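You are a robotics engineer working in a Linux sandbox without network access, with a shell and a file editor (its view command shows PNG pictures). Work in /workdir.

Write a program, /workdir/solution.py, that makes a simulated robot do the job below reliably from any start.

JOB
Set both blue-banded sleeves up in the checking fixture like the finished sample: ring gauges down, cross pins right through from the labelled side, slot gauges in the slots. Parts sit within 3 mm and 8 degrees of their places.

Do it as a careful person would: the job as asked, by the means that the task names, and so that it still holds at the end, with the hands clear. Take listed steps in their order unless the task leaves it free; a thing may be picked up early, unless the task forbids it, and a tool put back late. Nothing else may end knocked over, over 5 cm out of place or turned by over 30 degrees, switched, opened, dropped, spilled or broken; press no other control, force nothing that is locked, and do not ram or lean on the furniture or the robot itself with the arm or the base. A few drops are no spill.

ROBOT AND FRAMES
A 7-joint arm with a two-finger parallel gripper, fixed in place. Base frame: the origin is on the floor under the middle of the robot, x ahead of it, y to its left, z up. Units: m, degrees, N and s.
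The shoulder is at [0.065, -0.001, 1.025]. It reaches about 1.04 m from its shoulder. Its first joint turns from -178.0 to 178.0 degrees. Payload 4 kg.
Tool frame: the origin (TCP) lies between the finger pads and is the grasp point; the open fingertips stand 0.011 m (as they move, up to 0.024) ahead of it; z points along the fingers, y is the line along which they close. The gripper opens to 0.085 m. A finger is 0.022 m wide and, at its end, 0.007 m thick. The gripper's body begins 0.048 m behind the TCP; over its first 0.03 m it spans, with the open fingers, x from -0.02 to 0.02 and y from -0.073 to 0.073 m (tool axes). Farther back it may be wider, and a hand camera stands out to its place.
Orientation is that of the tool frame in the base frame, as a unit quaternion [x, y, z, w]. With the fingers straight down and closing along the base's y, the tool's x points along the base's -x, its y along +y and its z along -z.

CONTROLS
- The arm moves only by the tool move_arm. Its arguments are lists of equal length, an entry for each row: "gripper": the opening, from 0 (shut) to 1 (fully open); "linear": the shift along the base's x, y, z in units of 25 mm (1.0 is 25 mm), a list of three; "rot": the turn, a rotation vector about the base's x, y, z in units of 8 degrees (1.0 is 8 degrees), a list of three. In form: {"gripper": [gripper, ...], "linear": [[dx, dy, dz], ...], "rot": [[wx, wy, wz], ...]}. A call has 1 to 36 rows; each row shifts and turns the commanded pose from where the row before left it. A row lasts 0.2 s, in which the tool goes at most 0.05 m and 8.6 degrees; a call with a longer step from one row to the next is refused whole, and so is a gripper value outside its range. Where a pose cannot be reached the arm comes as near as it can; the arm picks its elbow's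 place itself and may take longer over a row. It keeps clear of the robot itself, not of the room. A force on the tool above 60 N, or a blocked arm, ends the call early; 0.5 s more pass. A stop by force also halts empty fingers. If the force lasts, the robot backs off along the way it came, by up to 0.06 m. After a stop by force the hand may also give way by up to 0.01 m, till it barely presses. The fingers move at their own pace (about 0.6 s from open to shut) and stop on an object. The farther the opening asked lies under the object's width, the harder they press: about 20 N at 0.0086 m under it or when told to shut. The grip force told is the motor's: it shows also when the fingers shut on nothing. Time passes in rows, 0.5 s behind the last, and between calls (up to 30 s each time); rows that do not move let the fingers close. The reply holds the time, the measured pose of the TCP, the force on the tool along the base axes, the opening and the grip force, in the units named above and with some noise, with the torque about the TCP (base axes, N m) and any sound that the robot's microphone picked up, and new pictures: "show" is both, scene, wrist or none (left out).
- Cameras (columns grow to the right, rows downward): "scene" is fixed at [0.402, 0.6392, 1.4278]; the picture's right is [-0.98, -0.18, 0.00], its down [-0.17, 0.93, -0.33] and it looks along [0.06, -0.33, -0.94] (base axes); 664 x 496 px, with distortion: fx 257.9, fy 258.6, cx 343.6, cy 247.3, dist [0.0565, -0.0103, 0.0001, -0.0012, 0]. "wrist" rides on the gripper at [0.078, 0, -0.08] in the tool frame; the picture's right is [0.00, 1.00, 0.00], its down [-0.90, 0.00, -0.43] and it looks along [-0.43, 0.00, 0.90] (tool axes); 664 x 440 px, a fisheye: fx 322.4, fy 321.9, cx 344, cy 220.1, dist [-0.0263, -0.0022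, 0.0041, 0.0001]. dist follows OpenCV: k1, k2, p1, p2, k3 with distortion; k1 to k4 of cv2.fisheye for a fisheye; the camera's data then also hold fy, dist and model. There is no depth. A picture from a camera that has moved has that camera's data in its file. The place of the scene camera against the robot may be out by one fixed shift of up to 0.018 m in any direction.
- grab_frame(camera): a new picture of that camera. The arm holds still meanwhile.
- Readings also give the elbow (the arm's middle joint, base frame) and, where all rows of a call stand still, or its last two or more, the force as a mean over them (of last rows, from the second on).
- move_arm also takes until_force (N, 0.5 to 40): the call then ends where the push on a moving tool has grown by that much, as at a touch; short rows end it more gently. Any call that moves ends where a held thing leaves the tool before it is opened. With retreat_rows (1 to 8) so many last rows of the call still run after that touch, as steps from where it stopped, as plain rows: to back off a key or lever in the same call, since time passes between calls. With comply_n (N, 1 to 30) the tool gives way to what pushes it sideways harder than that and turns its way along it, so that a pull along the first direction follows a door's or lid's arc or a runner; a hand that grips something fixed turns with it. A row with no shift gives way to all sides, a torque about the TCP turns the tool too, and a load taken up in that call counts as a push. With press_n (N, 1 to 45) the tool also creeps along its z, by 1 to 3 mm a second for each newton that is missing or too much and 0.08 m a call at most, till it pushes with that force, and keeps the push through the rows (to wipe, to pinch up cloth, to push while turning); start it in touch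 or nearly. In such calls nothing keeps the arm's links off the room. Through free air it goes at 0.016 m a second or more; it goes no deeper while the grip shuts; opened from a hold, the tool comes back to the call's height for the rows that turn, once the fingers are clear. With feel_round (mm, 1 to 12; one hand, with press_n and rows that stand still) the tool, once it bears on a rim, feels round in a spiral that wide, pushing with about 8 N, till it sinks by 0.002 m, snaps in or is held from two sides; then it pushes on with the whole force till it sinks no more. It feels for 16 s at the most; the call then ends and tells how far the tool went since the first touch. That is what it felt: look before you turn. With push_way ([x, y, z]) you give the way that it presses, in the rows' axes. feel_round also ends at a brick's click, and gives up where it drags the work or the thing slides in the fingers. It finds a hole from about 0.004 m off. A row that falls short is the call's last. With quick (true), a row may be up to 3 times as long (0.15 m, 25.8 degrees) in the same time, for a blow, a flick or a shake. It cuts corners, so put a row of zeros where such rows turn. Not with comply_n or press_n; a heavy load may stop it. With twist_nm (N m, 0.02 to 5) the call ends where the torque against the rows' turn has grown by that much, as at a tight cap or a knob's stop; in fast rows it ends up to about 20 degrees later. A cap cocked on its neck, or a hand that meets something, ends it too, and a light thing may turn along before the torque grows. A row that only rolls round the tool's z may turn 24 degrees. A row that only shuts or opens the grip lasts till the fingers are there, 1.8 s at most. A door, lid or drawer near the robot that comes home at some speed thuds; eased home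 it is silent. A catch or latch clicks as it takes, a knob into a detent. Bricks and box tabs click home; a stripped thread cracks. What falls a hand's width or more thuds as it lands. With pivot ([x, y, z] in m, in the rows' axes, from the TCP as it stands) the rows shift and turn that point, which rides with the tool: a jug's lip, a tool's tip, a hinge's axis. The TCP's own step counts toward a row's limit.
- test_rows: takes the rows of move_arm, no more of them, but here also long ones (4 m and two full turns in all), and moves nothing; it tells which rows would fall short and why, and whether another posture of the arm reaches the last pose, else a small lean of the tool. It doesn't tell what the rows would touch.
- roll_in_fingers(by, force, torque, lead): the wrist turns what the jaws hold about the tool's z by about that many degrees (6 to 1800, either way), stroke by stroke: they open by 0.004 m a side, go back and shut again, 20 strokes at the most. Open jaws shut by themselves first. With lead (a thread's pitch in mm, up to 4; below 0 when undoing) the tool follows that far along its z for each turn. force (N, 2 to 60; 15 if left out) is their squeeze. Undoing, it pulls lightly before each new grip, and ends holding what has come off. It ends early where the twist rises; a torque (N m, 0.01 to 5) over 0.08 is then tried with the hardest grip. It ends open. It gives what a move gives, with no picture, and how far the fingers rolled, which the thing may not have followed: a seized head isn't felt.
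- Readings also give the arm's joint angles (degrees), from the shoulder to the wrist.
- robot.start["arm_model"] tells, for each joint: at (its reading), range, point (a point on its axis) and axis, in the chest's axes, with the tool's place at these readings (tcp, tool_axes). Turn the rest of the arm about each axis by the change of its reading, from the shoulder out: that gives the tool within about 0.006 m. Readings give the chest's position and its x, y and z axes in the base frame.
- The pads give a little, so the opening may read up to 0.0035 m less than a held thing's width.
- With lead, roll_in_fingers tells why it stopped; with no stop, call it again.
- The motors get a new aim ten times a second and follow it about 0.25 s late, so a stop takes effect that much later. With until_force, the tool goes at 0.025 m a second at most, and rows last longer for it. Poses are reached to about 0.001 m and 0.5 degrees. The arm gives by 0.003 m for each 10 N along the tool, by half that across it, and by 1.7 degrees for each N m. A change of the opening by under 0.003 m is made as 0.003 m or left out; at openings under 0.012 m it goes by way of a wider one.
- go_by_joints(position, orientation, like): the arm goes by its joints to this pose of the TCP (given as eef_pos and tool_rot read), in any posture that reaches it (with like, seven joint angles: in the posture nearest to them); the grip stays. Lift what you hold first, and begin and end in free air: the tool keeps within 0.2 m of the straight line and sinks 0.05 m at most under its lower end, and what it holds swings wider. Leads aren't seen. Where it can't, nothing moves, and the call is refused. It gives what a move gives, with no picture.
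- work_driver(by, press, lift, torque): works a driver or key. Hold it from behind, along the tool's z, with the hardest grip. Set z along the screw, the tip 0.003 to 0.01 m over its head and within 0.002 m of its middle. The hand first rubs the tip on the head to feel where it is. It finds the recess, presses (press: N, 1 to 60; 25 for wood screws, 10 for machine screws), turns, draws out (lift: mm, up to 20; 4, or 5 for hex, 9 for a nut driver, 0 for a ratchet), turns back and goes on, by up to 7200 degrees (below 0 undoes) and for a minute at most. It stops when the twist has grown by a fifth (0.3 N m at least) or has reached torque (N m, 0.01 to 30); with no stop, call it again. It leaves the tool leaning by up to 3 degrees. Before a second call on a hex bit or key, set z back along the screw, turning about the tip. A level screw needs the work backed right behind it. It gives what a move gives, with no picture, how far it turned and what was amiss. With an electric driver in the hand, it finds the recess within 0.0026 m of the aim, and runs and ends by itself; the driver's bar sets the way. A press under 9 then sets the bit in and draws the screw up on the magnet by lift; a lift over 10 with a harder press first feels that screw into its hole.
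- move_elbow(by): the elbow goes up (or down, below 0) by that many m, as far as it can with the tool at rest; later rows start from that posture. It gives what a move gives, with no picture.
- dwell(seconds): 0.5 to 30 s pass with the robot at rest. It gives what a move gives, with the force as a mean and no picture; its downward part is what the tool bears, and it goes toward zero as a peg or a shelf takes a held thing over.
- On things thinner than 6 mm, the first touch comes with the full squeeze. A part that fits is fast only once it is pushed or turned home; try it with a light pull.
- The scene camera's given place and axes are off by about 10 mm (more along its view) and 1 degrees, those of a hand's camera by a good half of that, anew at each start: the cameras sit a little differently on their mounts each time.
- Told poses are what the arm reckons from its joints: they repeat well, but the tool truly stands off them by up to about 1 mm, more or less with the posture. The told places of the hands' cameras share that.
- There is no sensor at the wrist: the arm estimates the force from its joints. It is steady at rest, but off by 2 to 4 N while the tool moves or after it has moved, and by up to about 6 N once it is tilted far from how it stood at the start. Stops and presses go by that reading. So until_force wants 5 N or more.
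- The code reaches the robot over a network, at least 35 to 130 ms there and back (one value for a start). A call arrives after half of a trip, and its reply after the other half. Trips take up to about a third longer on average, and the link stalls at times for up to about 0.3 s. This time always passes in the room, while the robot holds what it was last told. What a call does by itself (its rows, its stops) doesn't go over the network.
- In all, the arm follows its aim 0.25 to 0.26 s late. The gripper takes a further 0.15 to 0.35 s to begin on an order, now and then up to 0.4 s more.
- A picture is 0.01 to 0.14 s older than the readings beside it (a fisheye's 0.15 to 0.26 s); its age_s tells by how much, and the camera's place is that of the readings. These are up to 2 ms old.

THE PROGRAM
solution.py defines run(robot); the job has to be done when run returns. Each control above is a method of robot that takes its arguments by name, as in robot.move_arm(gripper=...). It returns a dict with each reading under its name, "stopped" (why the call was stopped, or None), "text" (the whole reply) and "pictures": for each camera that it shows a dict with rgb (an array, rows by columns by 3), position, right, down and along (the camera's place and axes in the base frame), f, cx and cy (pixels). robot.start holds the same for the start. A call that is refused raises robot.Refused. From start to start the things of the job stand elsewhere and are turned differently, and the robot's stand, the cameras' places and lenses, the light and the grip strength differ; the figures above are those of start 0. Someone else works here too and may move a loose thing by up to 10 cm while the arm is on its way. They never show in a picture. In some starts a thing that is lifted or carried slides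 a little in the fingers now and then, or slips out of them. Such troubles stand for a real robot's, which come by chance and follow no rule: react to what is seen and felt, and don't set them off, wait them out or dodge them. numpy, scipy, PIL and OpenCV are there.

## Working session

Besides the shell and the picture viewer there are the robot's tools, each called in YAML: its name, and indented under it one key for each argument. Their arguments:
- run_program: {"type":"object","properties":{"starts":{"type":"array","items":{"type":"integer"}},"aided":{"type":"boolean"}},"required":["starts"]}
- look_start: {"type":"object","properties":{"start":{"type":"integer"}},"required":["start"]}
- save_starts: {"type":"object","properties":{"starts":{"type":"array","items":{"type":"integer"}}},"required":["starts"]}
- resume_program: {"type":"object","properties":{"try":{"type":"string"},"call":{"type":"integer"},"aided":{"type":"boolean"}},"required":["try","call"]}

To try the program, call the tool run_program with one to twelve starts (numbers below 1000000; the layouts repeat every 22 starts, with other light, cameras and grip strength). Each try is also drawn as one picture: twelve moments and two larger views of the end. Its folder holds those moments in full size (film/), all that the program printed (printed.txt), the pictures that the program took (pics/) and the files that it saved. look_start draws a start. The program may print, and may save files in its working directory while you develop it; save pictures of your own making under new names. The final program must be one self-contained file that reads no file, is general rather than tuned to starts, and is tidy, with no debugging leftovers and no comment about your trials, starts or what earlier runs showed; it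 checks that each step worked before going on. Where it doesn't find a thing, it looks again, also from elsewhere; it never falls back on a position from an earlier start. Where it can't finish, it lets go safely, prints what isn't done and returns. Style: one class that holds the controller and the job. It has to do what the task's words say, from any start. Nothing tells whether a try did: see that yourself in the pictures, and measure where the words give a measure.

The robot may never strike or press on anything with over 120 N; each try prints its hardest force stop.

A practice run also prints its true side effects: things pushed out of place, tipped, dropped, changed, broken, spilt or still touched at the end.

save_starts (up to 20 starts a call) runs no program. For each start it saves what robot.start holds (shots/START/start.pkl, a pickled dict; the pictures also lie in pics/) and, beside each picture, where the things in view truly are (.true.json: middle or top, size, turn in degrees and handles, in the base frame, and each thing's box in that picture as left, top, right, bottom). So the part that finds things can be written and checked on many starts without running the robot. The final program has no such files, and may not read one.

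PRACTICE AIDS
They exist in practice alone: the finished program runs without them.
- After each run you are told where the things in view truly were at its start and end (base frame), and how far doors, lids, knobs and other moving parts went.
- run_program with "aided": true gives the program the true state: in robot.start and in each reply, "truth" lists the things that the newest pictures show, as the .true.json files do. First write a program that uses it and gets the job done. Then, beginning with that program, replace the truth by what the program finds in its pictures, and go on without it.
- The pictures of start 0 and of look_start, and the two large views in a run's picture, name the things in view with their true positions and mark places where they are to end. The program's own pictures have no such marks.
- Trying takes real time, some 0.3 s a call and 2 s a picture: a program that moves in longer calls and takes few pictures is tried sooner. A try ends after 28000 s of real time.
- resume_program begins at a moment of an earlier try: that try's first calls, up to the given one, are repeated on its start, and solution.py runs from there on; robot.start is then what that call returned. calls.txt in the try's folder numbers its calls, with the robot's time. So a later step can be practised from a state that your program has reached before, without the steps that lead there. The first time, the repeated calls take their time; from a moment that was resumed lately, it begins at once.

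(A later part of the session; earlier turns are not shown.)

```bash
cd /workdir && cat src/a_geo.py src/b_models.py
```

```text
"""Sets two sleeves up in the checking fixture, each with its ring gauge, cross pin and slot gauge.

Everything is found with the wrist camera, by matching solid models of the parts to its pictures.
Poses are 4 x 4 matrices in the base frame. A part's z is its axis, toward its top or its tip.
"""
from itertools import combinations, product
from types import SimpleNamespace

import cv2
import numpy as np
from scipy.spatial.transform import Rotation

MM = 1e-3
DEG = np.pi / 180
UP = np.array([0.0, 0.0, 1.0])


# ---------------------------------------------------------------------------------------- geometry

def length(v):
    return np.linalg.norm(v, axis=-1)


def unit(v):
    return v / (length(v)[..., None] + 1e-12)


def wrap(angle, period=360):
    return (angle + period / 2) % period - period / 2


def bearing(v):
    return np.arctan2(v[..., 1], v[..., 0]) / DEG


def angle_between(a, b):
    return np.arccos(np.clip((unit(a) * unit(b)).sum(-1), -1, 1)) / DEG


def shift(vector):
    pose = np.eye(4)
    pose[:3, 3] = vector
    return pose


def turn(vector):
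    pose = np.eye(4)
    pose[:3, :3] = cv2.Rodrigues(np.asarray(vector, float))[0]
    return pose


def yaw(angle):
    return turn([0, 0, angle * DEG])


def pitch(angle):
    return turn([0, angle * DEG, 0])


def swing(a, b):
    """The shortest turn that takes direction a to direction b."""
    return turn(unit(np.cross(a, b) + [1e-9, 0, 0]) * angle_between(a, b) * DEG)


def about(point, rotation):
    return shift(point) @ rotation @ shift(-point)


def inverse(pose):
    return np.linalg.inv(pose)


def place(pose, points):
    return np.asarray(points) @ pose[:3, :3].T + pose[:3, 3]


def gap(a, b):
    """The shift and the rotation vector that lead from pose a to pose b."""
    return np.r_[b[:3, 3] - a[:3, 3], Rotation.from_matrix(b[:3, :3] @ a[:3, :3].T).as_rotvec()]


def nudged(pose, change):
    return shift(change[:3]) @ about(pose[:3, 3], turn(change[3:])) @ pose


def steps(start, goal, step):
    """Poses on the straight way to a goal, a step or a few degrees apart."""
    way = gap(start, goal)
    count = int(max(length(way[:3]) / step, length(way[3:]) / (4 * DEG)) + 0.99)
    return [nudged(start, way * (row + 1) / count) for row in range(count)]


def circle(count):
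    angles = np.linspace(0, 2 * np.pi, count, endpoint=False)
    return np.c_[np.cos(angles), np.sin(angles)]


def grid(*axes):
    return np.stack(np.meshgrid(*axes, indexing="ij"), -1).reshape(-1, len(axes))


def crossing(eyes, ways, weights, damping=1e-9):
    """The point that lies nearest to all the lines."""
    across = (np.eye(3) - ways[:, :, None] * ways[:, None]) * np.asarray(weights)[:, None, None]
    return np.linalg.solve(across.sum(0) + np.eye(3) * damping, np.einsum("nij,nj->i", across, eyes))


# ------------------------------------------------------------------------------------------ solids

NOTHING, BENCH, STEEL, DARK, ORANGE, GREEN, BLUE, HAND = range(8)


def drum(radii, low, high, paint, bore=0.0, x=0.0, trust=1.0):
    """A cylinder, tube or cone, measured in mm. Trust is the weight of its edges in a fit."""
    return SimpleNamespace(corners=None, radii=np.ones(2) * radii * MM, bore=bore * MM, at=np.array([x * MM, 0]),
                           z=np.array([low, high]) * MM, paint=paint, trust=trust)


def prism(corners, low, high, paint):
    corners = np.array(corners) * MM
    sides = np.roll(corners, -1, 0) - corners
    normals = unit(sides[:, ::-1] * [1, -1])
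    return SimpleNamespace(corners=corners, normals=normals, offsets=(normals * corners).sum(1), bore=0.0,
                           z=np.array([low, high]) * MM, paint=paint, trust=1.0)


def box(x, y, low, high, paint):
    return prism([(-x, -y), (x, -y), (x, y), (-x, y)], low, high, paint)


def pierce(solid, eyes, ways):
    """How far each ray runs to the solid, and the face it meets: 0 an end, -1 the bore, above 0 a side."""
    ends = (solid.z - eyes[..., 2:]) / (ways[:, 2:] + 1e-12)
    if solid.corners is None:
        aside, square = eyes[..., :2] - solid.at, (ways[:, :2] ** 2).sum(1) + 1e-12
        closest = -(ways[:, :2] * aside).sum(1) / square

        def through(radius):
            half = closest ** 2 - ((aside ** 2).sum(-1) - radius ** 2) / square
            half = np.where(half > 0, np.sqrt(np.abs(half)), np.nan)
            return closest - half, closest + half

        (near, far), side = through(np.interp(eyes[..., 2] + closest * ways[:, 2], solid.z, solid.radii)), 1
    else:
        slope = ways[:, :2] @ solid.normals.T + 1e-12
        hits = (solid.offsets - eyes[..., :2] @ solid.normals.T) / slope
        entries = np.where(slope < 0, hits, -np.inf)
        near, far, side = entries.max(1), np.where(slope > 0, hits, np.inf).min(1), 1 + entries.argmax(1)
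    face = np.where(near > ends.min(1), side, 0)
    near, far = np.maximum(near, ends.min(1)), np.minimum(far, ends.max(1))
    if solid.bore:
        first, last = through(solid.bore)
        hollow = (first < near) & (near < last)
        near, face = np.where(hollow, last, near), np.where(hollow, -1, face)
    return np.where((near < far) & (near > 0), near, np.inf), face


def cast(bodies, eyes, ways):
    """Depth, paint and face of the first of the (pose, solids) bodies that each ray meets."""
    depth, paint, face = np.full(len(ways), np.inf), np.zeros(len(ways), int), np.zeros(len(ways), int)
    for pose, solids in bodies:
        own_eyes, own_ways = (eyes - pose[:3, 3]) @ pose[:3, :3], ways @ pose[:3, :3]
        for solid in solids:
            reach, met = pierce(solid, own_eyes, own_ways)
            first = reach < depth - 1e-6
            depth[first], face[first] = reach[first], met[first]
            paint[first] = np.where((met[first] < 0) & (solid.paint == BLUE), STEEL, solid.paint)
    return depth, paint, face


def outlines(solids, eye, spacing):
    """Points, tangents and trust along every line of the solids that may show as an edge from the eye."""
    points, tangents, trust = [], [], []
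    for solid in solids:
        if solid.corners is None:
            for radius, z in [*zip(solid.radii, solid.z)] + [(solid.bore, z) for z in solid.z if solid.bore]:
                ring = circle(int(2 * np.pi * radius / spacing) + 4)
                points += list(np.c_[solid.at + radius * ring, np.full(len(ring), z)])
                tangents += list(np.c_[-ring[:, 1], ring[:, 0], np.zeros(len(ring))])
            out = eye[:2] - solid.at
            grazing = bearing(out) * DEG + np.arccos(min(1, solid.radii[0] / length(out))) * np.array([1, -1])
            lines = [np.c_[solid.at + np.outer(solid.radii, [np.cos(angle), np.sin(angle)]), solid.z] for angle in grazing]
        else:
            lines = [np.c_[[corner, corner], solid.z] for corner in solid.corners]
            lines += [np.c_[[a, b], [z, z]] for a, b in zip(solid.corners, np.roll(solid.corners, -1, 0)) for z in solid.z]
        for a, b in lines:
            count = int(length(b - a) / spacing) + 1
            points += list(a + np.outer((np.arange(count) + 0.5) / count, b - a))
            tangents += [unit(b - a)] * count
        trust += [solid.trust] * (len(points) - len(trust))
    return np.array(points), np.array(tangents), np.array(trust)

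FIXTURE, SAMPLE, SLEEVE, RING, PIN, GAUGE = "fixture", "sample", "sleeve", "ring gauge", "cross pin", "slot gauge"
PLATE_TOP = 16 * MM
SHAPES = {
    FIXTURE: [box(94.6, 34.6, 0, 15.4, STEEL)]
    + [drum(*post, STEEL, x=x) for x in (-50, 50) for post in ((10.5, 15.4, 63.3), (8.3, 63.3, 65.8))],
    SLEEVE: [drum(17, 0.5, 19.8, STEEL, 10.9), drum(17, 19.8, 29.6, BLUE, 10.9), drum(17, 29.6, 57, STEEL, 10.9)],
    RING: [drum(27.6, 0.5, 17.3, DARK, 17.6)],
    PIN: [prism(9.7 * circle(6), -17, 17, GREEN), drum(3, 17, 55, STEEL, trust=0.1),
          drum((3, 1.3), 55, 61, STEEL)],
    GAUGE: [drum(10, 0, 7, STEEL), drum(16.8, 7, 10.8, STEEL), drum(11.7, 10.8, 29.3, ORANGE),
            drum(10.8, 29.3, 30.7, ORANGE)],
    SAMPLE: [drum(36, 0, 16, STEEL), drum(28, 16, 34, DARK), drum(17, 34, 46, BLUE), drum(17, 46, 78, STEEL),
             drum(11.7, 78, 97.5, ORANGE)],
}
SKINS = {kind: outlines(solids, np.ones(3), 3 * MM)[0] for kind, solids in SHAPES.items()}
PIN_REST = 8.6 * MM
UPPER_ARM, FOREARM, WRIST_TO_TCP, FULL_OPENING = 0.4208, 0.3144, 0.3095, 0.085
CELL = 4 * MM
CRAMPED, FEASIBLE, IMPOSSIBLE = 9, 40, 150


def lying(heading):
    """The turn of a part that lies with its axis along a heading."""
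    return yaw(heading) @ pitch(90) @ yaw(90)


def hold(height, width, bite, tilts, floor=-1000, roll=0, final=True, penalty=0):
    """A place to grip a part, in mm: the fingertips reach the bite past its axis, but stay above the floor.

    Tilts are those of the hand against the axis; with a roll of 90 the fingers close along it.
    A hold that is not final only serves to put the part down another way.
    """
    return SimpleNamespace(height=height * MM, width=width * MM, bite=bite * MM, tilts=tilts, floor=floor * MM,
                           roll=roll, final=final, penalty=penalty)


FROM_ABOVE, FROM_BELOW, ACROSS = np.arange(-70, 71, 5), np.arange(120, 241, 10), np.arange(60, 121, 5)
# paint: what a part is known by; mark: where that lies along its axis; size: how far it spreads from there;
# seat: its pose at the foot of a post; turns: how many turns about its axis will do there;
# stroke: the way along its axis from the first touch to the seat; force: the push that ends that way;
# leeway: how far short of the seat it may be let go; rests: slopes of its axis at rest, with how poor each is.
PARTS = {
    SLEEVE: SimpleNamespace(
        paint=BLUE, mark=25 * MM, size=18 * MM, seat=np.eye(4), turns=4, stroke=-50 * MM, force=9, leeway=10 * MM,
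        rests={90: 0, 0: 30},
        holds=[hold(42, 34, 16, FROM_ABOVE), hold(14, 34, 14, FROM_BELOW, final=False),
               hold(29, 58, 12, (-90, 90), roll=90, final=False, penalty=5)]),
    RING: SimpleNamespace(
        paint=DARK, mark=9 * MM, size=29 * MM, seat=np.eye(4), turns=24, stroke=-58 * MM, force=9, leeway=8 * MM,
        rests={90: 0, -90: 0},
        holds=[hold(9, 56, 7, FROM_ABOVE, floor=2), hold(9, 56, 8, (-130, -50, 50, 130), final=False)]),
    PIN: SimpleNamespace(
        paint=GREEN, mark=0, size=20 * MM, seat=shift([0, -35.7 * MM, 37 * MM]) @ lying(90), turns=24, stroke=43 * MM,
        force=6, leeway=2 * MM, rests={0: 0},
        holds=[hold(0, 20, 7, ACROSS), hold(-8, 20, 7, ACROSS, penalty=3), hold(0, 20, 7, (30, 150), final=False)]),
    GAUGE: SimpleNamespace(
        paint=ORANGE, mark=21 * MM, size=16 * MM, seat=shift(51 * MM * UP), turns=24, stroke=-7 * MM, force=7,
        leeway=2 * MM, rests={90: 0, 0: 30},
        holds=[hold(21, 24, 8.5, FROM_ABOVE, floor=12.5), hold(9, 34, 8, np.r_[60:301:10], final=False)]),
    SAMPLE: SimpleNamespace(paint=ORANGE, mark=88 * MM, size=16 * MM),
}
ORDER, STATIONS = (SLEEVE, RING, PIN, GAUGE), {"left": -50 * MM, "right": 50 * MM}


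def mark_of(thing):
    return place(thing.pose, PARTS[thing.kind].mark * UP)


def underside(thing):
    return place(thing.pose, SKINS[thing.kind])[:, 2].min()


def plausible(part, least=0.45):
    """Whether enough of a part's edges and paint showed where the last fit has put it."""
    return part.support + 0.4 * part.likeness > least and part.likeness > 0.15


def fingertip(width):
    """How far the fingertips stand ahead of the TCP at an opening."""
    return (24 - 13 * (width / 0.085) ** 2) * MM


def hand_body(tool, width):
    """The palm, links and fingers as the camera sees them, drawn in the plane in which they move."""
    half, tip = width / MM / 2, fingertip(width) / MM
    solids = [prism([(-40, -130), (40, -130), (40, -64), (-40, -64)], -32, 32, HAND)]
    for start, end, thickness, breadth in (
            ((half + 3.7, tip), (half + 3.7, tip - 38), 3.9, 11.3),
            ((half + 10, tip - 9), (half + 10, tip - 45), 6, 8),
            ((half + 1, tip - 45), (half + 30, tip - 52), 6.5, 13.5),
            ((half + 7.5, tip - 44), (13, -78), 6.5, 20),
            ((half + 24, tip - 50), (56 + half / 5, -64 - half / 1.8), 7.5, 13),
            ((28, -76), (56 + half / 5, -62 - half / 1.8), 12, 10)):
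        for side in (1, -1):
            a, b = np.multiply([start, end], (side, 1))
            aside = unit(b - a)[::-1] * [1, -1] * thickness
            solids.append(prism([a + aside, b + aside, b - aside, a - aside], -breadth, breadth, HAND))
    return tool @ pitch(90) @ yaw(90), solids


def hand_hull(width):
    """Points on the outside of the hand: fingers, knuckles, palm, camera, housing and wrist."""
    half, tip = width / MM / 2, fingertip(width) / MM
    both = (-1, 1)
    return MM * np.concatenate([
        grid((-11, 0, 11), np.outer(both, (half + 2, half + 8)).ravel(), [tip]),
        grid((-9, 0, 9), np.multiply(both, half + 16), [tip - 7]),
        grid((-14, 14), np.multiply(both, half + 30), [tip - 42]),
        grid((-20, 0, 20), (-70, -35, 0, 35, 70), [-52]),
        grid((55, 85, 112), (-45, 0, 45), (-62, -110)),
        grid((-85, -60), (-38, 0, 38), (-105, -160)),
        *(np.c_[radius * circle(8), np.full(8, z)] for radius, z in ((40, -68), (48, -130), (48, -200)))])


def grip_turn(heading, tilt=0):
    """Fingers down and the camera's side toward the heading; a tilt swings the fingers to that side."""
    return yaw(heading) @ turn([np.pi, 0, 0]) @ pitch(tilt)


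# ---------------------------------------------------------------------------------------- pictures

def project(lens, points):
    """Pixels of points in the frame of a fisheye camera."""
    out = length(points[..., :2]) + 1e-12
    angle = np.arctan2(out, points[..., 2])
    return points[..., :2] * (angle * np.polyval(lens.bend, angle ** 2) / out)[..., None] * lens.focus + lens.centre


def unproject(lens, pixels):
    flat = (pixels - lens.centre) / lens.focus
    angle = length(flat)
    for _ in range(6):
        angle = length(flat) / np.polyval(lens.bend, angle ** 2)
    return np.concatenate([unit(flat) * np.sin(angle)[..., None], np.cos(angle)[..., None]], -1)


def within(view, pixels):
    size = np.array(view.paints.shape[::-1])
    return ((pixels > 4) & (pixels < size - 5)).all(-1) & (length(pixels - view.lens.centre) < 1.02 * view.lens.focus[0])


def pick(image, pixels, how=cv2.INTER_CUBIC):
    """The image's values at any array of pixels."""
    flat = pixels.reshape(-1, 2).astype(np.float32)
    padded = np.pad(flat, ((0, 1024 - len(flat) % 1024), (0, 0))).reshape(-1, 1024, 2)
    values = cv2.remap(image, padded, None, how, borderMode=cv2.BORDER_REPLICATE)
    return values.reshape(-1, *image.shape[2:])[:len(flat)].reshape(*pixels.shape[:-1], *image.shape[2:])


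def bench_colour(rgb):
    """The commonest of the bright, pale colours."""
    pixels = rgb[::4, ::4].reshape(-1, 3)
    pale = np.r_[pixels[pixels.min(1) > 0.7 * pixels.max(1) + 5], [[128] * 3]].astype(np.float32)
    return np.median(pale[pale.mean(1) >= 0.8 * np.percentile(pale.mean(1), 85)], 0)


def label_paints(balanced):
    hue, saturation, value = cv2.split(cv2.cvtColor(cv2.GaussianBlur(balanced, (0, 0), 0.7), cv2.COLOR_RGB2HSV))
    coloured = saturation * value > 0.09
    return np.select(
        [coloured & (saturation > 0.38) & (hue > 13) & (hue < 33),
         coloured & (saturation > 0.22) & (hue > 118) & (hue < 160),
         coloured & (saturation > 0.25) & (hue > 219) & (hue < 240),
         value < 0.58,
         (saturation > 0.04) & (saturation < 0.25) & (hue > 185) & (hue < 270),
         (saturation < 0.12) & (value < 1.25)],
        [ORANGE, GREEN, BLUE, DARK, STEEL, BENCH], NOTHING).astype(np.uint8)


def blobs(view, camera, paint):
    """The way to each patch of a paint, and the angle over which it spreads. A hole stands for the ring round it."""
    outlines_found, _ = cv2.findContours((view.paints == paint).astype(np.uint8), cv2.RETR_LIST, cv2.CHAIN_APPROX_NONE)
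    for outline in outlines_found:
        area = cv2.contourArea(outline, oriented=True)
        if area < -5 or (area > 30 and paint == DARK):
            ways = unproject(view.lens, outline[:, 0]) @ camera[:3, :3].T
            yield unit(ways.mean(0)), length(ways - ways.mean(0)).max() * (1 if area < 0 else 1.6)


def widen(heights, margin):
    size = 2 * round(margin / CELL) + 1
    return cv2.dilate(heights, cv2.getStructuringElement(cv2.MORPH_ELLIPSE, (size, size)))


def on_the_level(thing):
    """How far a thing that rests on the bench may be off: only along the bench and about the upright."""
    round_from_above = thing.kind != FIXTURE and abs(thing.pose[2, 2]) > 0.98
    return np.array([10 * MM, 10 * MM, 0, 0, 0, 0 if round_from_above else 10 * DEG])


def by(shifts, turns):
    """A spread for a fit, given in mm and degrees."""
    return lambda _: np.r_[np.ones(3) * shifts * MM, np.ones(3) * turns * DEG]
```

```bash
cd /workdir && cat src/c_see.py src/d_find.py
```

```text
# How the picture's colour changes on passing onto a paint.
CUES = np.zeros((8, 3))
CUES[[DARK, ORANGE, GREEN, BLUE]] = [(-0.33, -0.33, -0.33), (0.7, 0, -0.7), (-0.6, 1, -0.4), (-0.6, -0.3, 0.9)]


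def visible_edges(pose, solids, others, eye, spacing):
    """Points of a body that show as edges, with the direction across each edge, its colour step and trust."""
    points, tangents, trust = outlines(solids, place(inverse(pose), eye), spacing)
    sights = place(pose, points) - eye
    far = length(sights)
    across = np.cross(tangents @ pose[:3, :3].T, unit(sights))
    shows = length(across) > 0.15
    across = unit(across)
    either_side = [unit(sights + side * 0.12 * MM * across) for side in (-1, 1)]
    depth, paint, face = (x.reshape(2, -1) for x in cast([(pose, solids)], eye, np.concatenate(either_side)))
    depth = np.minimum(depth, 9)
    crease = (face[0] != face[1]) & (solids is SHAPES[FIXTURE])
    shows &= (depth.max(0) > far - MM) & ((paint[0] != paint[1]) | (abs(depth[0] - depth[1]) > 4 * MM) | crease)
    for side in (-1, 1):
        shows[shows] = cast(others, eye, unit(sights + side * 1.2 * MM * across)[shows])[0] > far[shows] - MM
    return points[shows], sights[shows], across[shows], (CUES[paint[1]] - CUES[paint[0]])[shows], trust[shows]


def find_edges(view, camera, pose, solids, others, reach):
    """Looks for a body's edges within some pixels of where they should be. Each find is a plane through the eye."""
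    spacing = 3 * length(pose[:3, 3] - camera[:3, 3]) / view.lens.focus[0]
    points, sights, across, cues, trust = visible_edges(pose, solids, others, camera[:3, 3], min(spacing, 2 * MM))
    pixels = project(view.lens, sights @ camera[:3, :3])
    normals = unit(project(view.lens, (sights + 1e-5 * across) @ camera[:3, :3]) - pixels)
    points, pixels, normals, cues, trust = (x[within(view, pixels)] for x in (points, pixels, normals, cues, trust))
    tangents, steps = normals[:, ::-1] * [-1, 1], np.arange(-reach - 1, reach + 1.1, 0.5)
    profiles = sum(pick(view.image, (pixels + k * tangents)[:, None] + steps[:, None] * normals[:, None])
                   for k in (-1, 0, 1)) / 3
    slopes = profiles[:, 2:] - profiles[:, :-2]
    cued = cues.any(1)
    strength = np.where(cued[:, None], np.einsum("nsc,nc->ns", slopes, cues), abs(slopes.mean(2)))
    before, here, after, steps = strength[:, :-2], strength[:, 1:-1], strength[:, 2:], steps[2:-2]
    peaks = np.where((here >= before) & (here > after), here, 0)
    best = np.arange(len(peaks)), (np.sqrt(np.maximum(peaks, 0)) * np.exp(-(steps / reach) ** 2)).argmax(1)
    offsets = steps[best[1]] + 0.25 * (before - after)[best] / np.minimum((before - 2 * here + after)[best], -1e-6)
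    offsets = np.clip(offsets, -reach, reach)
    found = pixels + offsets[:, None] * normals
    planes = unit(np.cross(unproject(view.lens, found + tangents / 2), unproject(view.lens, found - tangents / 2)))
    weights = np.clip(peaks[best] / 0.06, 0, 1) * (peaks[best] > 0.01)
    return SimpleNamespace(points=points, planes=planes * view.lens.focus[0], weights=weights * trust * np.where(cued, 1, 0.6),
                           support=weights * np.exp(-offsets ** 2 / 2), pixels=pixels, found=found)


class Mishap(Exception):
    """A step went wrong; the job goes on from whatever is then seen."""


class Hopeless(Mishap):
    """The job cannot go on."""


class Job:
    def __init__(self, robot):
        self.robot = robot
        self.read(robot.start)
        camera = robot.start["pictures"]["wrist"]
        axes = Rotation.from_matrix(np.array([camera["right"], camera["down"], camera["along"]]).T).as_matrix()
        self.told_mount = inverse(self.tool) @ np.block([[axes, np.c_[camera["position"]]], [0, 0, 0, 1]])
        self.mount = self.told_mount
        self.shoulder = np.add(robot.start["chest position"], [robot.start["arm_model"]["point"][0][0], 0, 0])
        self.aim = self.tool
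        self.opening = FULL_OPENING
        self.held = None
        self.bench = None
        self.fixture = None
        self.ready = False
        self.area = None
        self.corner = np.zeros(2)
        self.clutter = None
        self.sightings = None
        self.last_seen = {}
        self.things = []
        self.shunned = []
        self.refuted = []
        self.urge_to_drag = 0
        self.doubtful = False

    def read(self, reply):
        self.reply = reply
        self.tool = shift(reply["eef_pos"]) @ turn(Rotation.from_quat(reply["tool_rot"]).as_rotvec())
        self.width = reply["gripper_width"]
        return reply

    def new_view(self):
        camera = self.reply["pictures"]["wrist"]
        lens = SimpleNamespace(focus=np.array([camera["f"], camera["fy"]]), centre=np.array([camera["cx"], camera["cy"]]),
                               bend=np.r_[camera["dist"][::-1], 1])
        rgb = camera["rgb"].astype(np.float32)
        image = rgb / bench_colour(rgb)
        return SimpleNamespace(lens=lens, image=image, paints=label_paints(image), tool=self.tool,
                               hand=hand_body(self.tool, self.width), hints={})

    def surroundings(self, thing, view):
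        """The bodies that may hide a thing in a view."""
        return [view.hand] + [(other.pose, SHAPES[other.kind]) for other in self.things
                              if other is not thing and length(other.pose[:3, 3] - thing.pose[:3, 3]) < 0.17]

    def fit(self, things, views, spread, reaches=(6, 4, 3, 2), axes=np.eye(3), calibrate=False):
        """Moves things till their edges lie on those in the views.

        spread(thing) tells how far each may be off along and about the axes. A calibration also
        adjusts the camera's mount and the bench's height. A view may hint where to look first for a kind of thing.
        """
        frame = np.kron(np.eye(2), axes)
        spreads = np.concatenate([np.array([8 * MM] * 3 + [1.5 * DEG] * 3 + [10 * MM]) * calibrate]
                                 + [spread(thing) for thing in things])
        stiffness, moved = (spreads + 1e-8) ** -2, np.zeros(len(spreads))
        for reach in reaches:
            finds = [(7 + 6 * i, thing, view,
                      find_edges(view, view.tool @ self.mount, view.hints.pop(thing.kind, thing.pose),
                                 SHAPES[thing.kind], self.surroundings(thing, view), reach))
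                     for i, thing in enumerate(things) for view in views
                     if length(thing.pose[:3, 3] - view.tool[:3, 3]) < 0.45]
            for _ in range(5):
                normal, pull = np.diag(stiffness), stiffness * moved
                for first, thing, view, edges in finds:
                    camera, points = view.tool @ self.mount, place(thing.pose, edges.points)
                    sights = points - camera[:3, 3]
                    planes = edges.planes @ camera[:3, :3].T / length(sights)[:, None]
                    misses = (planes * sights).sum(1)
                    slopes = np.c_[-planes @ view.tool[:3, :3], np.cross(planes, sights) @ view.tool[:3, :3], planes[:, 2],
                                   np.c_[planes, np.cross(points - thing.pose[:3, 3], planes)] @ frame]
                    weights = 0.3 * edges.weights / (1 + (misses / (0.3 * reach)) ** 2)
                    unknowns = np.r_[:7, first:first + 6]
                    normal[np.ix_(unknowns, unknowns)] += slopes.T @ (slopes * weights[:, None])
                    pull[unknowns] += slopes.T @ (weights * misses)
                change = -np.linalg.solve(normal, pull)
                moved += change
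                if calibrate:
                    self.mount, self.bench = nudged(self.mount, change[:6]), self.bench + change[6]
                for thing, own in zip(things, change[7:].reshape(-1, 6)):
                    thing.pose = shift(change[6] * UP) @ nudged(thing.pose, frame @ own)
        for thing in things:
            support = np.concatenate([[]] + [edges.support for _, other, _, edges in finds if other is thing])
            thing.in_sight, thing.support = len(support), support.sum() / (len(support) + 10)

    def sightlines(self, thing, views):
        """Rays round a part's mark from every view: whether each shows the part's paint, and what else it meets."""
        part, centre = PARTS[thing.kind], mark_of(thing)
        disc = grid(*[np.linspace(-1, 1, 26)] * 2, [0])
        disc = 1.4 * part.size * disc[length(disc) < 1]
        rays = [np.zeros((0, 10))]
        for number, view in enumerate(views):
            camera = view.tool @ self.mount
            eye = camera[:3, 3]
            ways = unit(centre - eye + place(swing(UP, centre - eye), disc))
            pixels = project(view.lens, ways @ camera[:3, :3])
            if length(centre - eye) < 0.5 and within(view, pixels).mean() > 0.5:
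                free, met, _ = cast(self.surroundings(thing, view), eye, ways)
                excused = met != NOTHING if part.paint == DARK else met == part.paint
                shown = pick(view.paints, pixels, cv2.INTER_NEAREST) == part.paint
                rays.append(np.c_[np.tile(np.r_[number, eye], (len(ways), 1)), ways, free, shown, excused][within(view, pixels)])
        rays = np.concatenate(rays)
        return SimpleNamespace(view=rays[:, 0], eyes=rays[:, 1:4], ways=rays[:, 4:7], free=rays[:, 7],
                               shown=rays[:, 8] > 0, excused=rays[:, 9] > 0)

    def overlap(self, kind, pose, rays, presumed=0, level=False):
        """How well a part's paint covers what the rays show (0 to 1), and a shift that would centre it better.

        With little paint in sight the answer tends to the presumed one.
        """
        depth, paint, _ = cast([(pose, SHAPES[kind])], rays.eyes, rays.ways)
        due = (paint == PARTS[kind].paint) & (depth <= rays.free)
        shown = rays.shown & (due | ~rays.excused)
        offsets, ways, weights = [np.zeros(3)], [UP], [0]
        for number in np.unique(rays.view):
            a, b = due & (rays.view == number), shown & (rays.view == number)
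            if a.any() and b.any():
                offsets.append((rays.ways[b].mean(0) - rays.ways[a].mean(0)) * depth[a].mean())
                ways.append(unit(rays.ways[a].mean(0)))
                weights.append(min(a.sum(), b.sum()))
        likeness = ((due & shown).sum() + 25 * presumed) / ((due | shown).sum() + 25)
        return likeness, crossing(np.array(offsets), np.array(ways), weights, (2, 2, 1e9 if level else 2))

    def best_fit(self, part, poses, views, spread, reaches=(6, 4, 3, 2), axes=np.eye(3), presumed=0):
        """Fits a part from each of some poses, and keeps the result that explains the views best."""
        results = []
        for part.pose in poses:
            self.fit([part], views, spread, reaches, axes)
            likeness = self.overlap(part.kind, part.pose, self.sightlines(part, views), presumed)[0] if part.kind in PARTS else 0
            results.append((part.pose, part.support, likeness))
        part.pose, part.support, part.likeness = max(results, key=lambda result: result[1] + result[2])

    def spots(self, kind, views, any_way):
        """Points where a part's mark may be: patches of its paint and size, at its resting height or seen twice."""
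        part, sights = PARTS[kind], []
        for view in views:
            camera = view.tool @ self.mount
            sights.append([(camera[:3, 3], *blob) for blob in blobs(view, camera, part.paint)])
        if any_way:
            groups = [(a, b) for first, second in combinations(sights, 2) for a in first for b in second
                      if a[1] @ b[1] < np.cos(10 * DEG)]
        else:
            groups = [(sight,) for of_view in sights for sight in of_view]
        points = []
        for group in groups:
            eyes, ways, spreads = map(np.array, zip(*group))
            rest = self.bench + (PIN_REST if kind == PIN else part.mark)
            point = crossing(eyes, ways, [1, 1]) if any_way else eyes[0] + ways[0] * (rest - eyes[0, 2]) / ways[0, 2]
            far = ((point - eyes) * ways).sum(1)
            sizes, miss = far * spreads / part.size, length(eyes + far[:, None] * ways - point).sum()
            if (-0.01 < point[2] - self.bench < 0.11 and miss < 0.7 * part.size and far.max() < 0.5
                    and 0.55 < sizes.min() and sizes.max() < 1.3):
                points.append((miss + 0.02 * far.mean(), point))
        distinct = []
        for _, point in sorted(points, key=lambda entry: entry[0]):
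            if all(length(point - other) > 0.7 * part.size for other in distinct):
                distinct.append(point)
        return distinct

    def recognise(self, kind, point, views, any_way):
        """The part whose mark lies near a point, in the pose that explains the views best; None if none does."""
        turns = [lying(heading) for heading in range(0, 180, 15)] if kind == PIN else [np.eye(4)]
        if any_way:
            turns += [lying(heading) @ turn([slope * DEG, 0, 0]) for slope in (0, 25, 55)
                      for heading in range(0, 360 if slope else 180, 20 if slope < 50 else 45)]
        to_foot = shift(-PARTS[kind].mark * UP)
        rays = self.sightlines(SimpleNamespace(kind=kind, pose=shift(point) @ to_foot), views)
        trials = []
        for rotation in turns:
            pose = shift(point) @ rotation @ to_foot
            for _ in range(3):
                likeness, better = self.overlap(kind, pose, rays, level=not any_way)
                pose = shift(better) @ pose
            trials.append((likeness, pose))
        trials.sort(key=lambda trial: -trial[0])
        poses = [pose for likeness, pose in trials[:4 if any_way else 1] if likeness > 0.18]
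        if kind == PIN or (any_way and kind != RING):
            poses += [pose @ inverse(to_foot) @ pitch(180) @ to_foot for pose in poses]
        if not poses:
            return None
        part = SimpleNamespace(kind=kind, pose=None)
        self.best_fit(part, poses, views, by(5, 10) if any_way else on_the_level)
        part.score = part.support + part.likeness - 0.1 * any_way
        return part

    def notches(self, sleeve, view):
        """How well a view shows the rims of a sleeve's four holes and slots, for each degree of a quarter turn."""
        hole, slot = circle(16), grid((-1, 1), (12.5, 13.5, 14.5, 15.5))
        sides = []
        for beside in (-0.4, 0.4):
            across, height = (3.7 + beside) * hole.T
            sides.append(MM * np.r_[np.c_[np.sqrt(17 ** 2 - across ** 2), across, 37 + height],
                                    np.c_[slot[:, 1], slot[:, 0] * (2.5 + beside), np.full(len(slot), 58)]])
        turns = np.array([(sleeve.pose @ yaw(angle))[:3, :3].T for angle in range(360)])
        camera = view.tool @ self.mount
        sights = np.array(sides)[:, None] @ turns + sleeve.pose[:3, 3] - camera[:3, 3]
        pixels = project(view.lens, sights @ camera[:3, :3])
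        greys = np.log(np.maximum(pick(view.image, pixels).mean(-1), 0) + 0.1)
        ways, far = unit(sights[0]), length(sights[0])
        facing = -(np.repeat(np.eye(3)[[0, 2]], (len(hole), len(slot)), 0) @ turns * ways).sum(-1)
        free = cast(self.surroundings(sleeve, view), camera[:3, 3], ways.reshape(-1, 3))[0].reshape(far.shape)
        weights = np.clip(2 * facing - 0.3, 0, 1) * within(view, pixels[0]) * (free > far + MM)
        edges = np.sqrt(abs(greys[0] - greys[1]))
        return ((edges - (edges * weights).sum() / (weights.sum() + 1)) * weights).reshape(4, 90, -1).sum((0, 2))
```

```bash
cd /workdir && cat src/e_move.py src/f_fixture.py
```

```text
    # -------------------------------------------------------------------------------------- moving

    def follow(self, poses, **options):
        """Runs the tool through poses, a row for each. Tells whether it got to the last."""
        for first in range(0, len(poses), 36):
            batch = poses[first:first + 36]
            rows = np.array([gap(a, b) for a, b in zip([self.aim] + batch, batch)])
            reply = self.read(self.robot.move_arm(
                gripper=[self.opening / FULL_OPENING] * len(rows), linear=(rows[:, :3] / 0.025).tolist(),
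                rot=(rows[:, 3:] / (8 * DEG)).tolist(), **options))
            # Rows count from the commanded pose, which the arm follows with some play.
            lag = gap(batch[-1], self.tool)
            cut_short = bool(reply["stopped"]) or length(lag[:3]) > 10 * MM or length(lag[3:]) > 5 * DEG
            self.aim = self.tool if cut_short or length(lag[:3]) > 1.5 * MM else nudged(batch[-1], 0.6 * lag)
            if self.held:
                self.held.pose = self.tool @ self.held.grip
                if self.width < self.held.width - 6 * MM:
                    part, self.held = self.held, None
                    raise self.lose(part, "slipped out of the fingers")
            if cut_short:
                dbg("stopped", reply["stopped"], lag[:3] / MM)
                return False
        return True

    def glide(self, goal, step=0.015, **options):
        return self.follow(steps(self.aim, goal, step) or [goal], **options)

    def settle(self, goal):
        for _ in range(3):
            if length(goal[:3, 3] - self.tool[:3, 3]) > 0.5 * MM:
                self.follow([goal] * 2)

    def set_fingers(self, width):
        self.opening = min(width, FULL_OPENING)
        self.follow([self.aim] * 3)

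    def look(self):
        self.follow([self.aim] * 2, show="wrist")
        view = self.new_view()
        if self.clutter is not None and not self.held:
            self.carve(view)
        return view

    def lean_and_heading(self, tool):
        lean = swing(-UP, tool[:3, 2])
        return gap(np.eye(4), lean)[3:], bearing(lean[:3, :3].T @ tool[:3, 0])

    def crossing_poses(self, goal):
        """Poses on the straight way from the tool to a goal, turning the way round that the wrist allows."""
        (lean, heading), (last_lean, last_heading) = self.lean_and_heading(self.aim), self.lean_and_heading(goal)
        outward, last_outward = bearing(self.aim[:3, 3] - self.shoulder), bearing(goal[:3, 3] - self.shoulder)
        wrist = self.reply["joint angles"][6]
        twist = wrist + wrap(heading - outward - wrist)
        last_twist = twist + wrap(last_heading - last_outward - twist)
        if abs(last_twist) > 185:
            last_twist = wrap(last_twist)
        swivel = wrap(last_outward - outward) + last_twist - twist
        across = goal[:3, 3] - self.aim[:3, 3]
        count = int(max(length(across) / (0.025 if self.held else 0.035), (abs(swivel) + length(last_lean - lean) / DEG) / 7)) + 1
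        return np.array([shift(self.aim[:3, 3] + share * across) @ turn(lean + share * (last_lean - lean))
                         @ grip_turn(heading + share * swivel) for share in np.arange(count + 1) / count])

    def path_to(self, goal):
        """Poses that lead up, across and down to a goal, high enough for the hand and its load to clear everything."""
        poses = self.crossing_poses(goal)
        if self.bench is not None:
            points = hand_hull(max(self.width, self.opening))
            if self.held:
                points = np.r_[points, place(self.held.grip, SKINS[self.held.kind])]
            depths = self.depths(poses, points, np.maximum(self.relief(self.held, 16 * MM), 0.05)).max(1)
            poses[:, 2, 3] = np.maximum(poses[:, 2, 3], min((poses[:, 2, 3] + depths).max() + 0.02, self.bench + 0.24))
        return steps(self.aim, poses[0], 0.02) + list(poses[1:]) + steps(poses[-1], goal, 0.02)

    def rise(self):
        self.glide(shift(max(0, self.shoulder[2] - self.aim[2, 3]) * UP) @ self.aim, 0.02)

    def twisted(self):
        """Whether the wrist has flipped over, or the elbow has wandered far to a side."""
        ahead = unit(self.tool[:3, 3] - WRIST_TO_TCP * self.tool[:3, 2] - self.shoulder)
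        swing_of_elbow = angle_between(np.cross(ahead, self.reply["elbow"] - self.shoulder), np.cross(ahead, UP))
        return self.reply["joint angles"][5] < 5 or swing_of_elbow > 45

    def unwind(self):
        """Takes the arm by its joints to its easiest posture, high over the bench."""
        self.rise()
        outward = float(bearing(self.tool[:3, 3] - self.shoulder))
        home = shift(self.shoulder) @ yaw(outward) @ shift([0.48, 0, 0.03]) @ grip_turn(0)
        dbg("unwind", self.reply["joint angles"])
        try:
            self.read(self.robot.go_by_joints(
                position=home[:3, 3].tolist(), orientation=Rotation.from_matrix(home[:3, :3]).as_quat().tolist(),
                like=[outward, 24, 0, 73, 0, 83, 0]))
            self.aim = self.tool
        except self.robot.Refused:
            self.follow(self.path_to(home))

    def travel(self, goal):
        """Goes to a pose by way of free air; where a joint comes to its end, once more from an easy posture."""
        if self.follow(self.path_to(goal)):
            return
        if not self.reply["stopped"]:
            self.unwind()
            if self.follow(self.path_to(goal)):
                return
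        self.shunned.append(goal)
        raise Mishap("the arm was stopped on its way")

    # ------------------------------------------------------------------------------------ planning

    def strain(self, tools):
        """How awkward tool poses are for the arm; above 100 where it can't take them."""
        fingers = tools[..., :3, 2]
        wrist = tools[..., :3, 3] - WRIST_TO_TCP * fingers - self.shoulder
        span, ahead = length(wrist), unit(wrist)
        opening = np.arccos(np.clip((FOREARM ** 2 + span ** 2 - UPPER_ARM ** 2) / (2 * FOREARM * span), -1, 1))
        forearm = ahead * np.cos(opening)[..., None] - unit(UP - ahead * ahead[..., 2:]) * np.sin(opening)[..., None]
        bend, lean = angle_between(forearm, fingers), angle_between(fingers, -UP)
        # The wrist may flip over where some swing of the elbow lines the forearm up with the fingers.
        least_bend = angle_between(fingers, ahead) - opening / DEG
        twist = abs(wrap(bearing(tools[..., :3, 1]) + 90 - bearing(wrist)))
        return (np.interp(span, (0.27, 0.33, 0.69, 0.72, 0.725), (200, 0, 0, 6, 200))
                + np.interp(least_bend, (8, 26), (20, 0)) + np.interp(bend, (98, 110, 114), (0, 6, 200))
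                + np.interp(twist, (0, 130, 180), (0, 1, 4)) + np.interp(lean, (0, 30, 60, 65), (0, 2, 8, 200)))

    def carve(self, view):
        """Lowers the map of unknown clutter wherever a view looks through to the bare bench."""
        pale = cv2.dilate(cv2.erode(np.uint8(view.paints == BENCH), np.ones((13, 13))), np.ones((9, 9)))
        patches = cv2.connectedComponents(pale)[1].astype(np.float32)
        camera = view.tool @ self.mount
        cells = self.corner + grid(*map(np.arange, self.clutter.shape)) * CELL
        near = np.flatnonzero(length(cells - camera[:2, 3]) < 1.7 * (camera[2, 3] - self.bench))

        def patch_behind(which, height):
            points = np.c_[cells[which], np.full(len(which), self.bench + height)]
            pixels = project(view.lens, place(inverse(camera), points))
            return pick(patches, pixels, cv2.INTER_NEAREST).astype(int) * within(view, pixels)

        # Other things have pale tops too: the bench is the patch that lies most where it was seen before.
        bench = 1 + np.bincount(patch_behind(near, 0), self.sightings.flat[near] + 0.1, 2)[1:].argmax()
        self.sightings.flat[near] += patch_behind(near, 0) == bench
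        for height in (0, 0.01, 0.02, 0.035, 0.05, 0.07, 0.09, 0.12):
            near = near[self.clutter.flat[near] > height]
            self.clutter.flat[near[patch_behind(near, height) == bench]] = height

    def relief(self, without, margin):
        """Heights over the bench of all but one thing, widened by a margin."""
        if self.clutter is None:
            return np.full((1, 1), 0.1)
        known, explained = np.zeros_like(self.clutter), np.zeros_like(self.clutter)
        for thing in self.things:
            half = 26 if thing is self.fixture else 17
            cells = grid(*[np.arange(-half, half + 1)] * 2) + ((thing.pose[:2, 3] - self.corner) / CELL).astype(int)
            cells = np.clip(cells, 0, len(known) - 1)
            above = np.c_[self.corner + cells * CELL, np.full(len(cells), self.bench + 1)]
            heights = np.maximum(1 - cast([(thing.pose, SHAPES[thing.kind])], above, np.tile(-UP, (len(cells), 1)))[0], 0)
            for layer in [explained] * (thing is not self.held) + [known] * (thing is not without):
                np.maximum.at(layer, tuple(cells.T), heights)
        # Clutter can only stand behind the bench's front edge.
        bare = cv2.findNonZero(cv2.erode(np.uint8(self.sightings >= 3), np.ones((15, 15))))
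        bench = cv2.convexHull(np.r_[bare, bare + (300 * self.area[1::-1, 1]).astype(np.int32)])
        unknown = self.clutter * cv2.fillConvexPoly(np.zeros_like(known), bench, 1)
        unknown *= cv2.erode(widen(explained, 24 * MM), np.ones((9, 9))) == 0
        unknown *= self.clutter > widen(explained + 0.02 * (explained > 0), 20 * MM)
        return widen(np.maximum(known, unknown), margin)

    def heights(self, relief, points):
        cells = np.clip(np.rint((points[..., :2] - self.corner) / CELL).astype(int), 0, len(relief) - 1)
        return relief[cells[..., 0], cells[..., 1]]

    def depths(self, tools, points, relief):
        """How deep points of the hand lie in the relief at each tool pose; below 0 where they are clear."""
        where = points @ np.swapaxes(tools[..., :3, :3], -1, -2) + tools[..., None, :3, 3]
        return self.bench + self.heights(relief, where) - where[..., 2]

    def cost(self, tools, width, without=None):
        """How poor tool poses are, for the arm's reach and for the room round the hand."""
        points, total = hand_hull(width), self.strain(tools)
        for margin, weight in ((0, 0.8), (4 * MM, 0.3), (12 * MM, 0.06)):
            depth = self.depths(tools, points, self.relief(without, margin)) / MM
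            total += weight * np.minimum(depth, 40).max(-1, initial=0)
        for failed in self.shunned:
            total += 10 * np.exp(-(abs(tools - failed) @ [1, 1, 1, 5]).sum(-1))
        lowest = (points @ tools[..., 2, :3, None])[..., 0].min(-1) + tools[..., 2, 3]
        return total + 200 * (lowest < self.bench + MM)

    def look_at(self, frame, eye, heading=0):
        """Takes a picture of a frame's origin, from as near to a place in that frame as the arm and the room allow."""
        if self.twisted():
            self.unwind()
        turns = grid(np.arange(-90, 91, 15), np.arange(-15, 56, 10))
        shifts = grid((-0.2, -0.1, -0.05, 0, 0.04, 0.08, 0.14), (0, 0.03, 0.07))
        eyes = place(frame, eye) + shifts @ [unit((frame[:3, 3] - self.shoulder) * [1, 1, 0]), UP]
        tools = np.array([shift(spot) for spot in eyes])[:, None] @ np.array(
            [grip_turn(bearing(frame[:3, 1]) + heading + more, tilt) @ shift(-self.mount[:3, 3]) for more, tilt in turns])
        sights = np.einsum("ni,nmij->nmj", unit(frame[:3, 3] - eyes), (tools @ self.mount)[..., :3, :2])
        off_centre = length(np.arcsin(sights) / DEG * [0.67, 1] + [0, 8])
        costs = (self.cost(shift(-0.03 * UP) @ tools, FULL_OPENING) + 100 * abs(shifts).sum(1)[:, None]
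                 + 0.1 * abs(turns[:, 0]) + np.interp(off_centre, (0, 15, 30, 60), (0, 2, 10, 100)))
        self.opening = self.opening if self.held else FULL_OPENING
        dbg("look", costs.min().round(1), shifts[costs.min(1).argmin()], turns[costs.min(0).argmin()])
        self.travel(tools.reshape(-1, 4, 4)[costs.argmin()])
        return self.look()

    # --------------------------------------------------------------------------------- the fixture

    def spot_plate(self, view, benches):
        """The fixture, where a steel rectangle of its size with bare bench round it shows in a view; else None."""
        camera, best, step = view.tool @ self.mount, (1.2, None), 0.01
        for heading in range(0, 180, 4):
            ways = place(yaw(heading), grid(*[np.arange(-130, 130) * step] * 2, [-1]))
            pixels = project(view.lens, ways @ camera[:3, :3])
            paints = (pick(view.paints, pixels, cv2.INTER_NEAREST) * within(view, pixels)).reshape(260, 260)
            steel, bare = np.float32(paints == STEEL) + 0.5 * np.float32(paints > STEEL), np.float32(paints == BENCH)
            for bench in benches:
                depth = camera[2, 3] - bench - PLATE_TOP
                inner, outer = (np.rint(np.array(size) / depth / step).astype(int) for size in ((0.07, 0.19), (0.1, 0.22)))
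                rim = cv2.blur(bare, outer) * outer.prod() - cv2.blur(bare, inner) * inner.prod()
                scores = cv2.blur(steel, inner) + rim / (outer.prod() - inner.prod())
                if scores.max() > best[0]:
                    best = scores.max(), shift(camera[:3, 3] + depth * ways[scores.argmax()] - PLATE_TOP * UP) @ yaw(heading)
        dbg("plate", best[0])
        if best[1] is None:
            return None
        plate = SimpleNamespace(kind=FIXTURE, pose=best[1])
        self.fit([plate], [view], by((20, 20, 20 * (len(benches) > 1)), (0, 0, 12)), (8, 6, 4, 3, 2))
        dbg("fixture", plate.support, plate.pose[:3, 3] / MM)
        return plate if plate.support > 0.5 else None

    def find_fixture(self):
        """Looks along the bench, to both sides of where the arm starts, till the fixture shows."""
        ahead = bearing(self.tool[:3, 3] - self.shoulder)
        for radius in (0.55, 0.42, 0.68):
            for heading in sorted(range(-60, 121, 30), key=lambda heading: abs(heading - (ahead + 30) / 2)):
                self.travel(shift(self.shoulder) @ yaw(heading) @ shift([radius, 0, 0]) @ grip_turn(0, 22))
                plate = self.spot_plate(self.look(), self.shoulder[2] - np.arange(0.16, 0.42, 0.015))
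                if plate:
                    return plate
        raise Mishap("the fixture was not found")

    def lettering(self, side, views):
        """How strongly print shows on one long side of the plate."""
        strip = grid(np.arange(-44, 44, 0.5), [35 * side], np.arange(5, 11.1, 1.5)) * MM
        contrasts = [0]
        for view in views:
            camera = view.tool @ self.mount
            sights = place(self.fixture.pose, strip) - camera[:3, 3]
            pixels = project(view.lens, sights @ camera[:3, :3])
            facing = -side * unit(sights.mean(0)) @ self.fixture.pose[:3, 1]
            hidden = cast([view.hand], camera[:3, 3], unit(sights))[0] < length(sights)
            if facing > 0.25 and within(view, pixels).all() and not hidden.any():
                grey = pick(view.image, pixels).mean(1).reshape(-1, 5)
                contrasts.append((grey - cv2.blur(grey, (1, 21))).std() / grey.mean())
        return max(contrasts)

    def calibrate(self):
        """Measures the fixture, the bench's height and the camera's mount together, from views all round."""
        fixture, views = self.fixture, []
        for x, y, heading in ((0.03, 0, -80), (0, -0.13, 0), (-0.03, -0.13, 80), (0, 0.13, 0), (-0.1, -0.09, -40)):
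            view, before = self.look_at(fixture.pose, (x, y, 0.245), heading), fixture.pose
            guesses = [before @ shift(offset) for offset in 16 * MM * grid((-1, 0, 1), (-1, 0, 1), [0])]
            self.best_fit(fixture, guesses, [view], by(10, (1, 1, 4)), (12, 8, 5, 3, 2))
            view.hints[FIXTURE], fixture.pose = fixture.pose, before
            views.append(view)
            self.fit([fixture], views, on_the_level, (10, 7, 5, 3, 2), calibrate=True)
            dbg("cal", self.mount[:3, 3] / MM, self.bench / MM, fixture.support)
        if fixture.support < 0.6:
            self.shunned += [view.tool for view in views]
            raise Mishap("the views of the fixture do not agree")
        return views

    def get_bearings(self):
        """Finds the fixture, its labelled side and the parts, and calibrates the camera on them."""
        self.things, self.bench, self.clutter, self.mount = [], None, None, self.told_mount
        fixture = self.find_fixture()
        if fixture.pose[:3, 1] @ (fixture.pose[:3, 3] - self.shoulder) < 0:
            fixture.pose = fixture.pose @ yaw(180)
        self.fixture, self.things, self.bench = fixture, [fixture], fixture.pose[2, 3]
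        views = self.calibrate()
        self.area = fixture.pose
        front, back = (self.lettering(side, views) for side in (-1, 1))
        dbg("label", front, back)
        if back > max(2 * front, 0.035):
            fixture.pose = fixture.pose @ yaw(180)
        self.corner = self.area[:2, 3] - 0.7
        self.clutter, self.sightings = np.full((350, 350), 0.16, np.float32), np.zeros((350, 350), int)
        for view in views:
            self.carve(view)
        views += self.sweep(self.area, np.linspace(-0.3, 0.3, 5))
        for kind in (SAMPLE, *ORDER):
            self.search(kind, views[-5:], [False])
        self.fit([thing for thing in self.things if thing.kind != SAMPLE], views, on_the_level, (4, 3, 2), calibrate=True)
        dbg("cal", self.mount[:3, 3] / MM, self.bench / MM, fixture.support)
        self.ready = True

    def track_fixture(self, views):
        """Measures where the fixture, which stands loose, is now; what is on it goes along."""
        fixture, before = self.fixture, self.fixture.pose
        riders = [part for part in self.things if part is not fixture and part is not self.held and self.on_fixture(part)]
        self.fit([fixture], views, by((2, 2, 0), (0, 0, 2)), (10, 6, 4, 3, 2))
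        dbg("track", fixture.in_sight, fixture.support, gap(before, fixture.pose)[[0, 1, 5]] / [MM, MM, DEG])
        moved = fixture.in_sight > 40 and fixture.support < 0.4
        if moved or fixture.in_sight <= 40:
            fixture.pose = before
        if moved:
            fixture.pose = self.find_fixture_again(riders)
        for part in riders:
            part.pose = fixture.pose @ inverse(before) @ part.pose
        return not moved

    def find_fixture_again(self, riders):
        before, things = self.fixture.pose, self.things
        for x, y in ((0, -0.03), (0.08, 0.04), (-0.08, 0.04), (0, -0.1)):
            view = self.look_at(self.area @ shift(place(inverse(self.area) @ before, [x, y, 0])), (0, -0.02, 0.36))
            self.things = []
            plate = self.spot_plate(view, [self.bench])
            self.things = things
            if plate:
                return plate.pose @ yaw(0 if plate.pose[:3, 1] @ before[:3, 1] > 0 else 180)
        raise Mishap("the fixture is no longer in sight")
```

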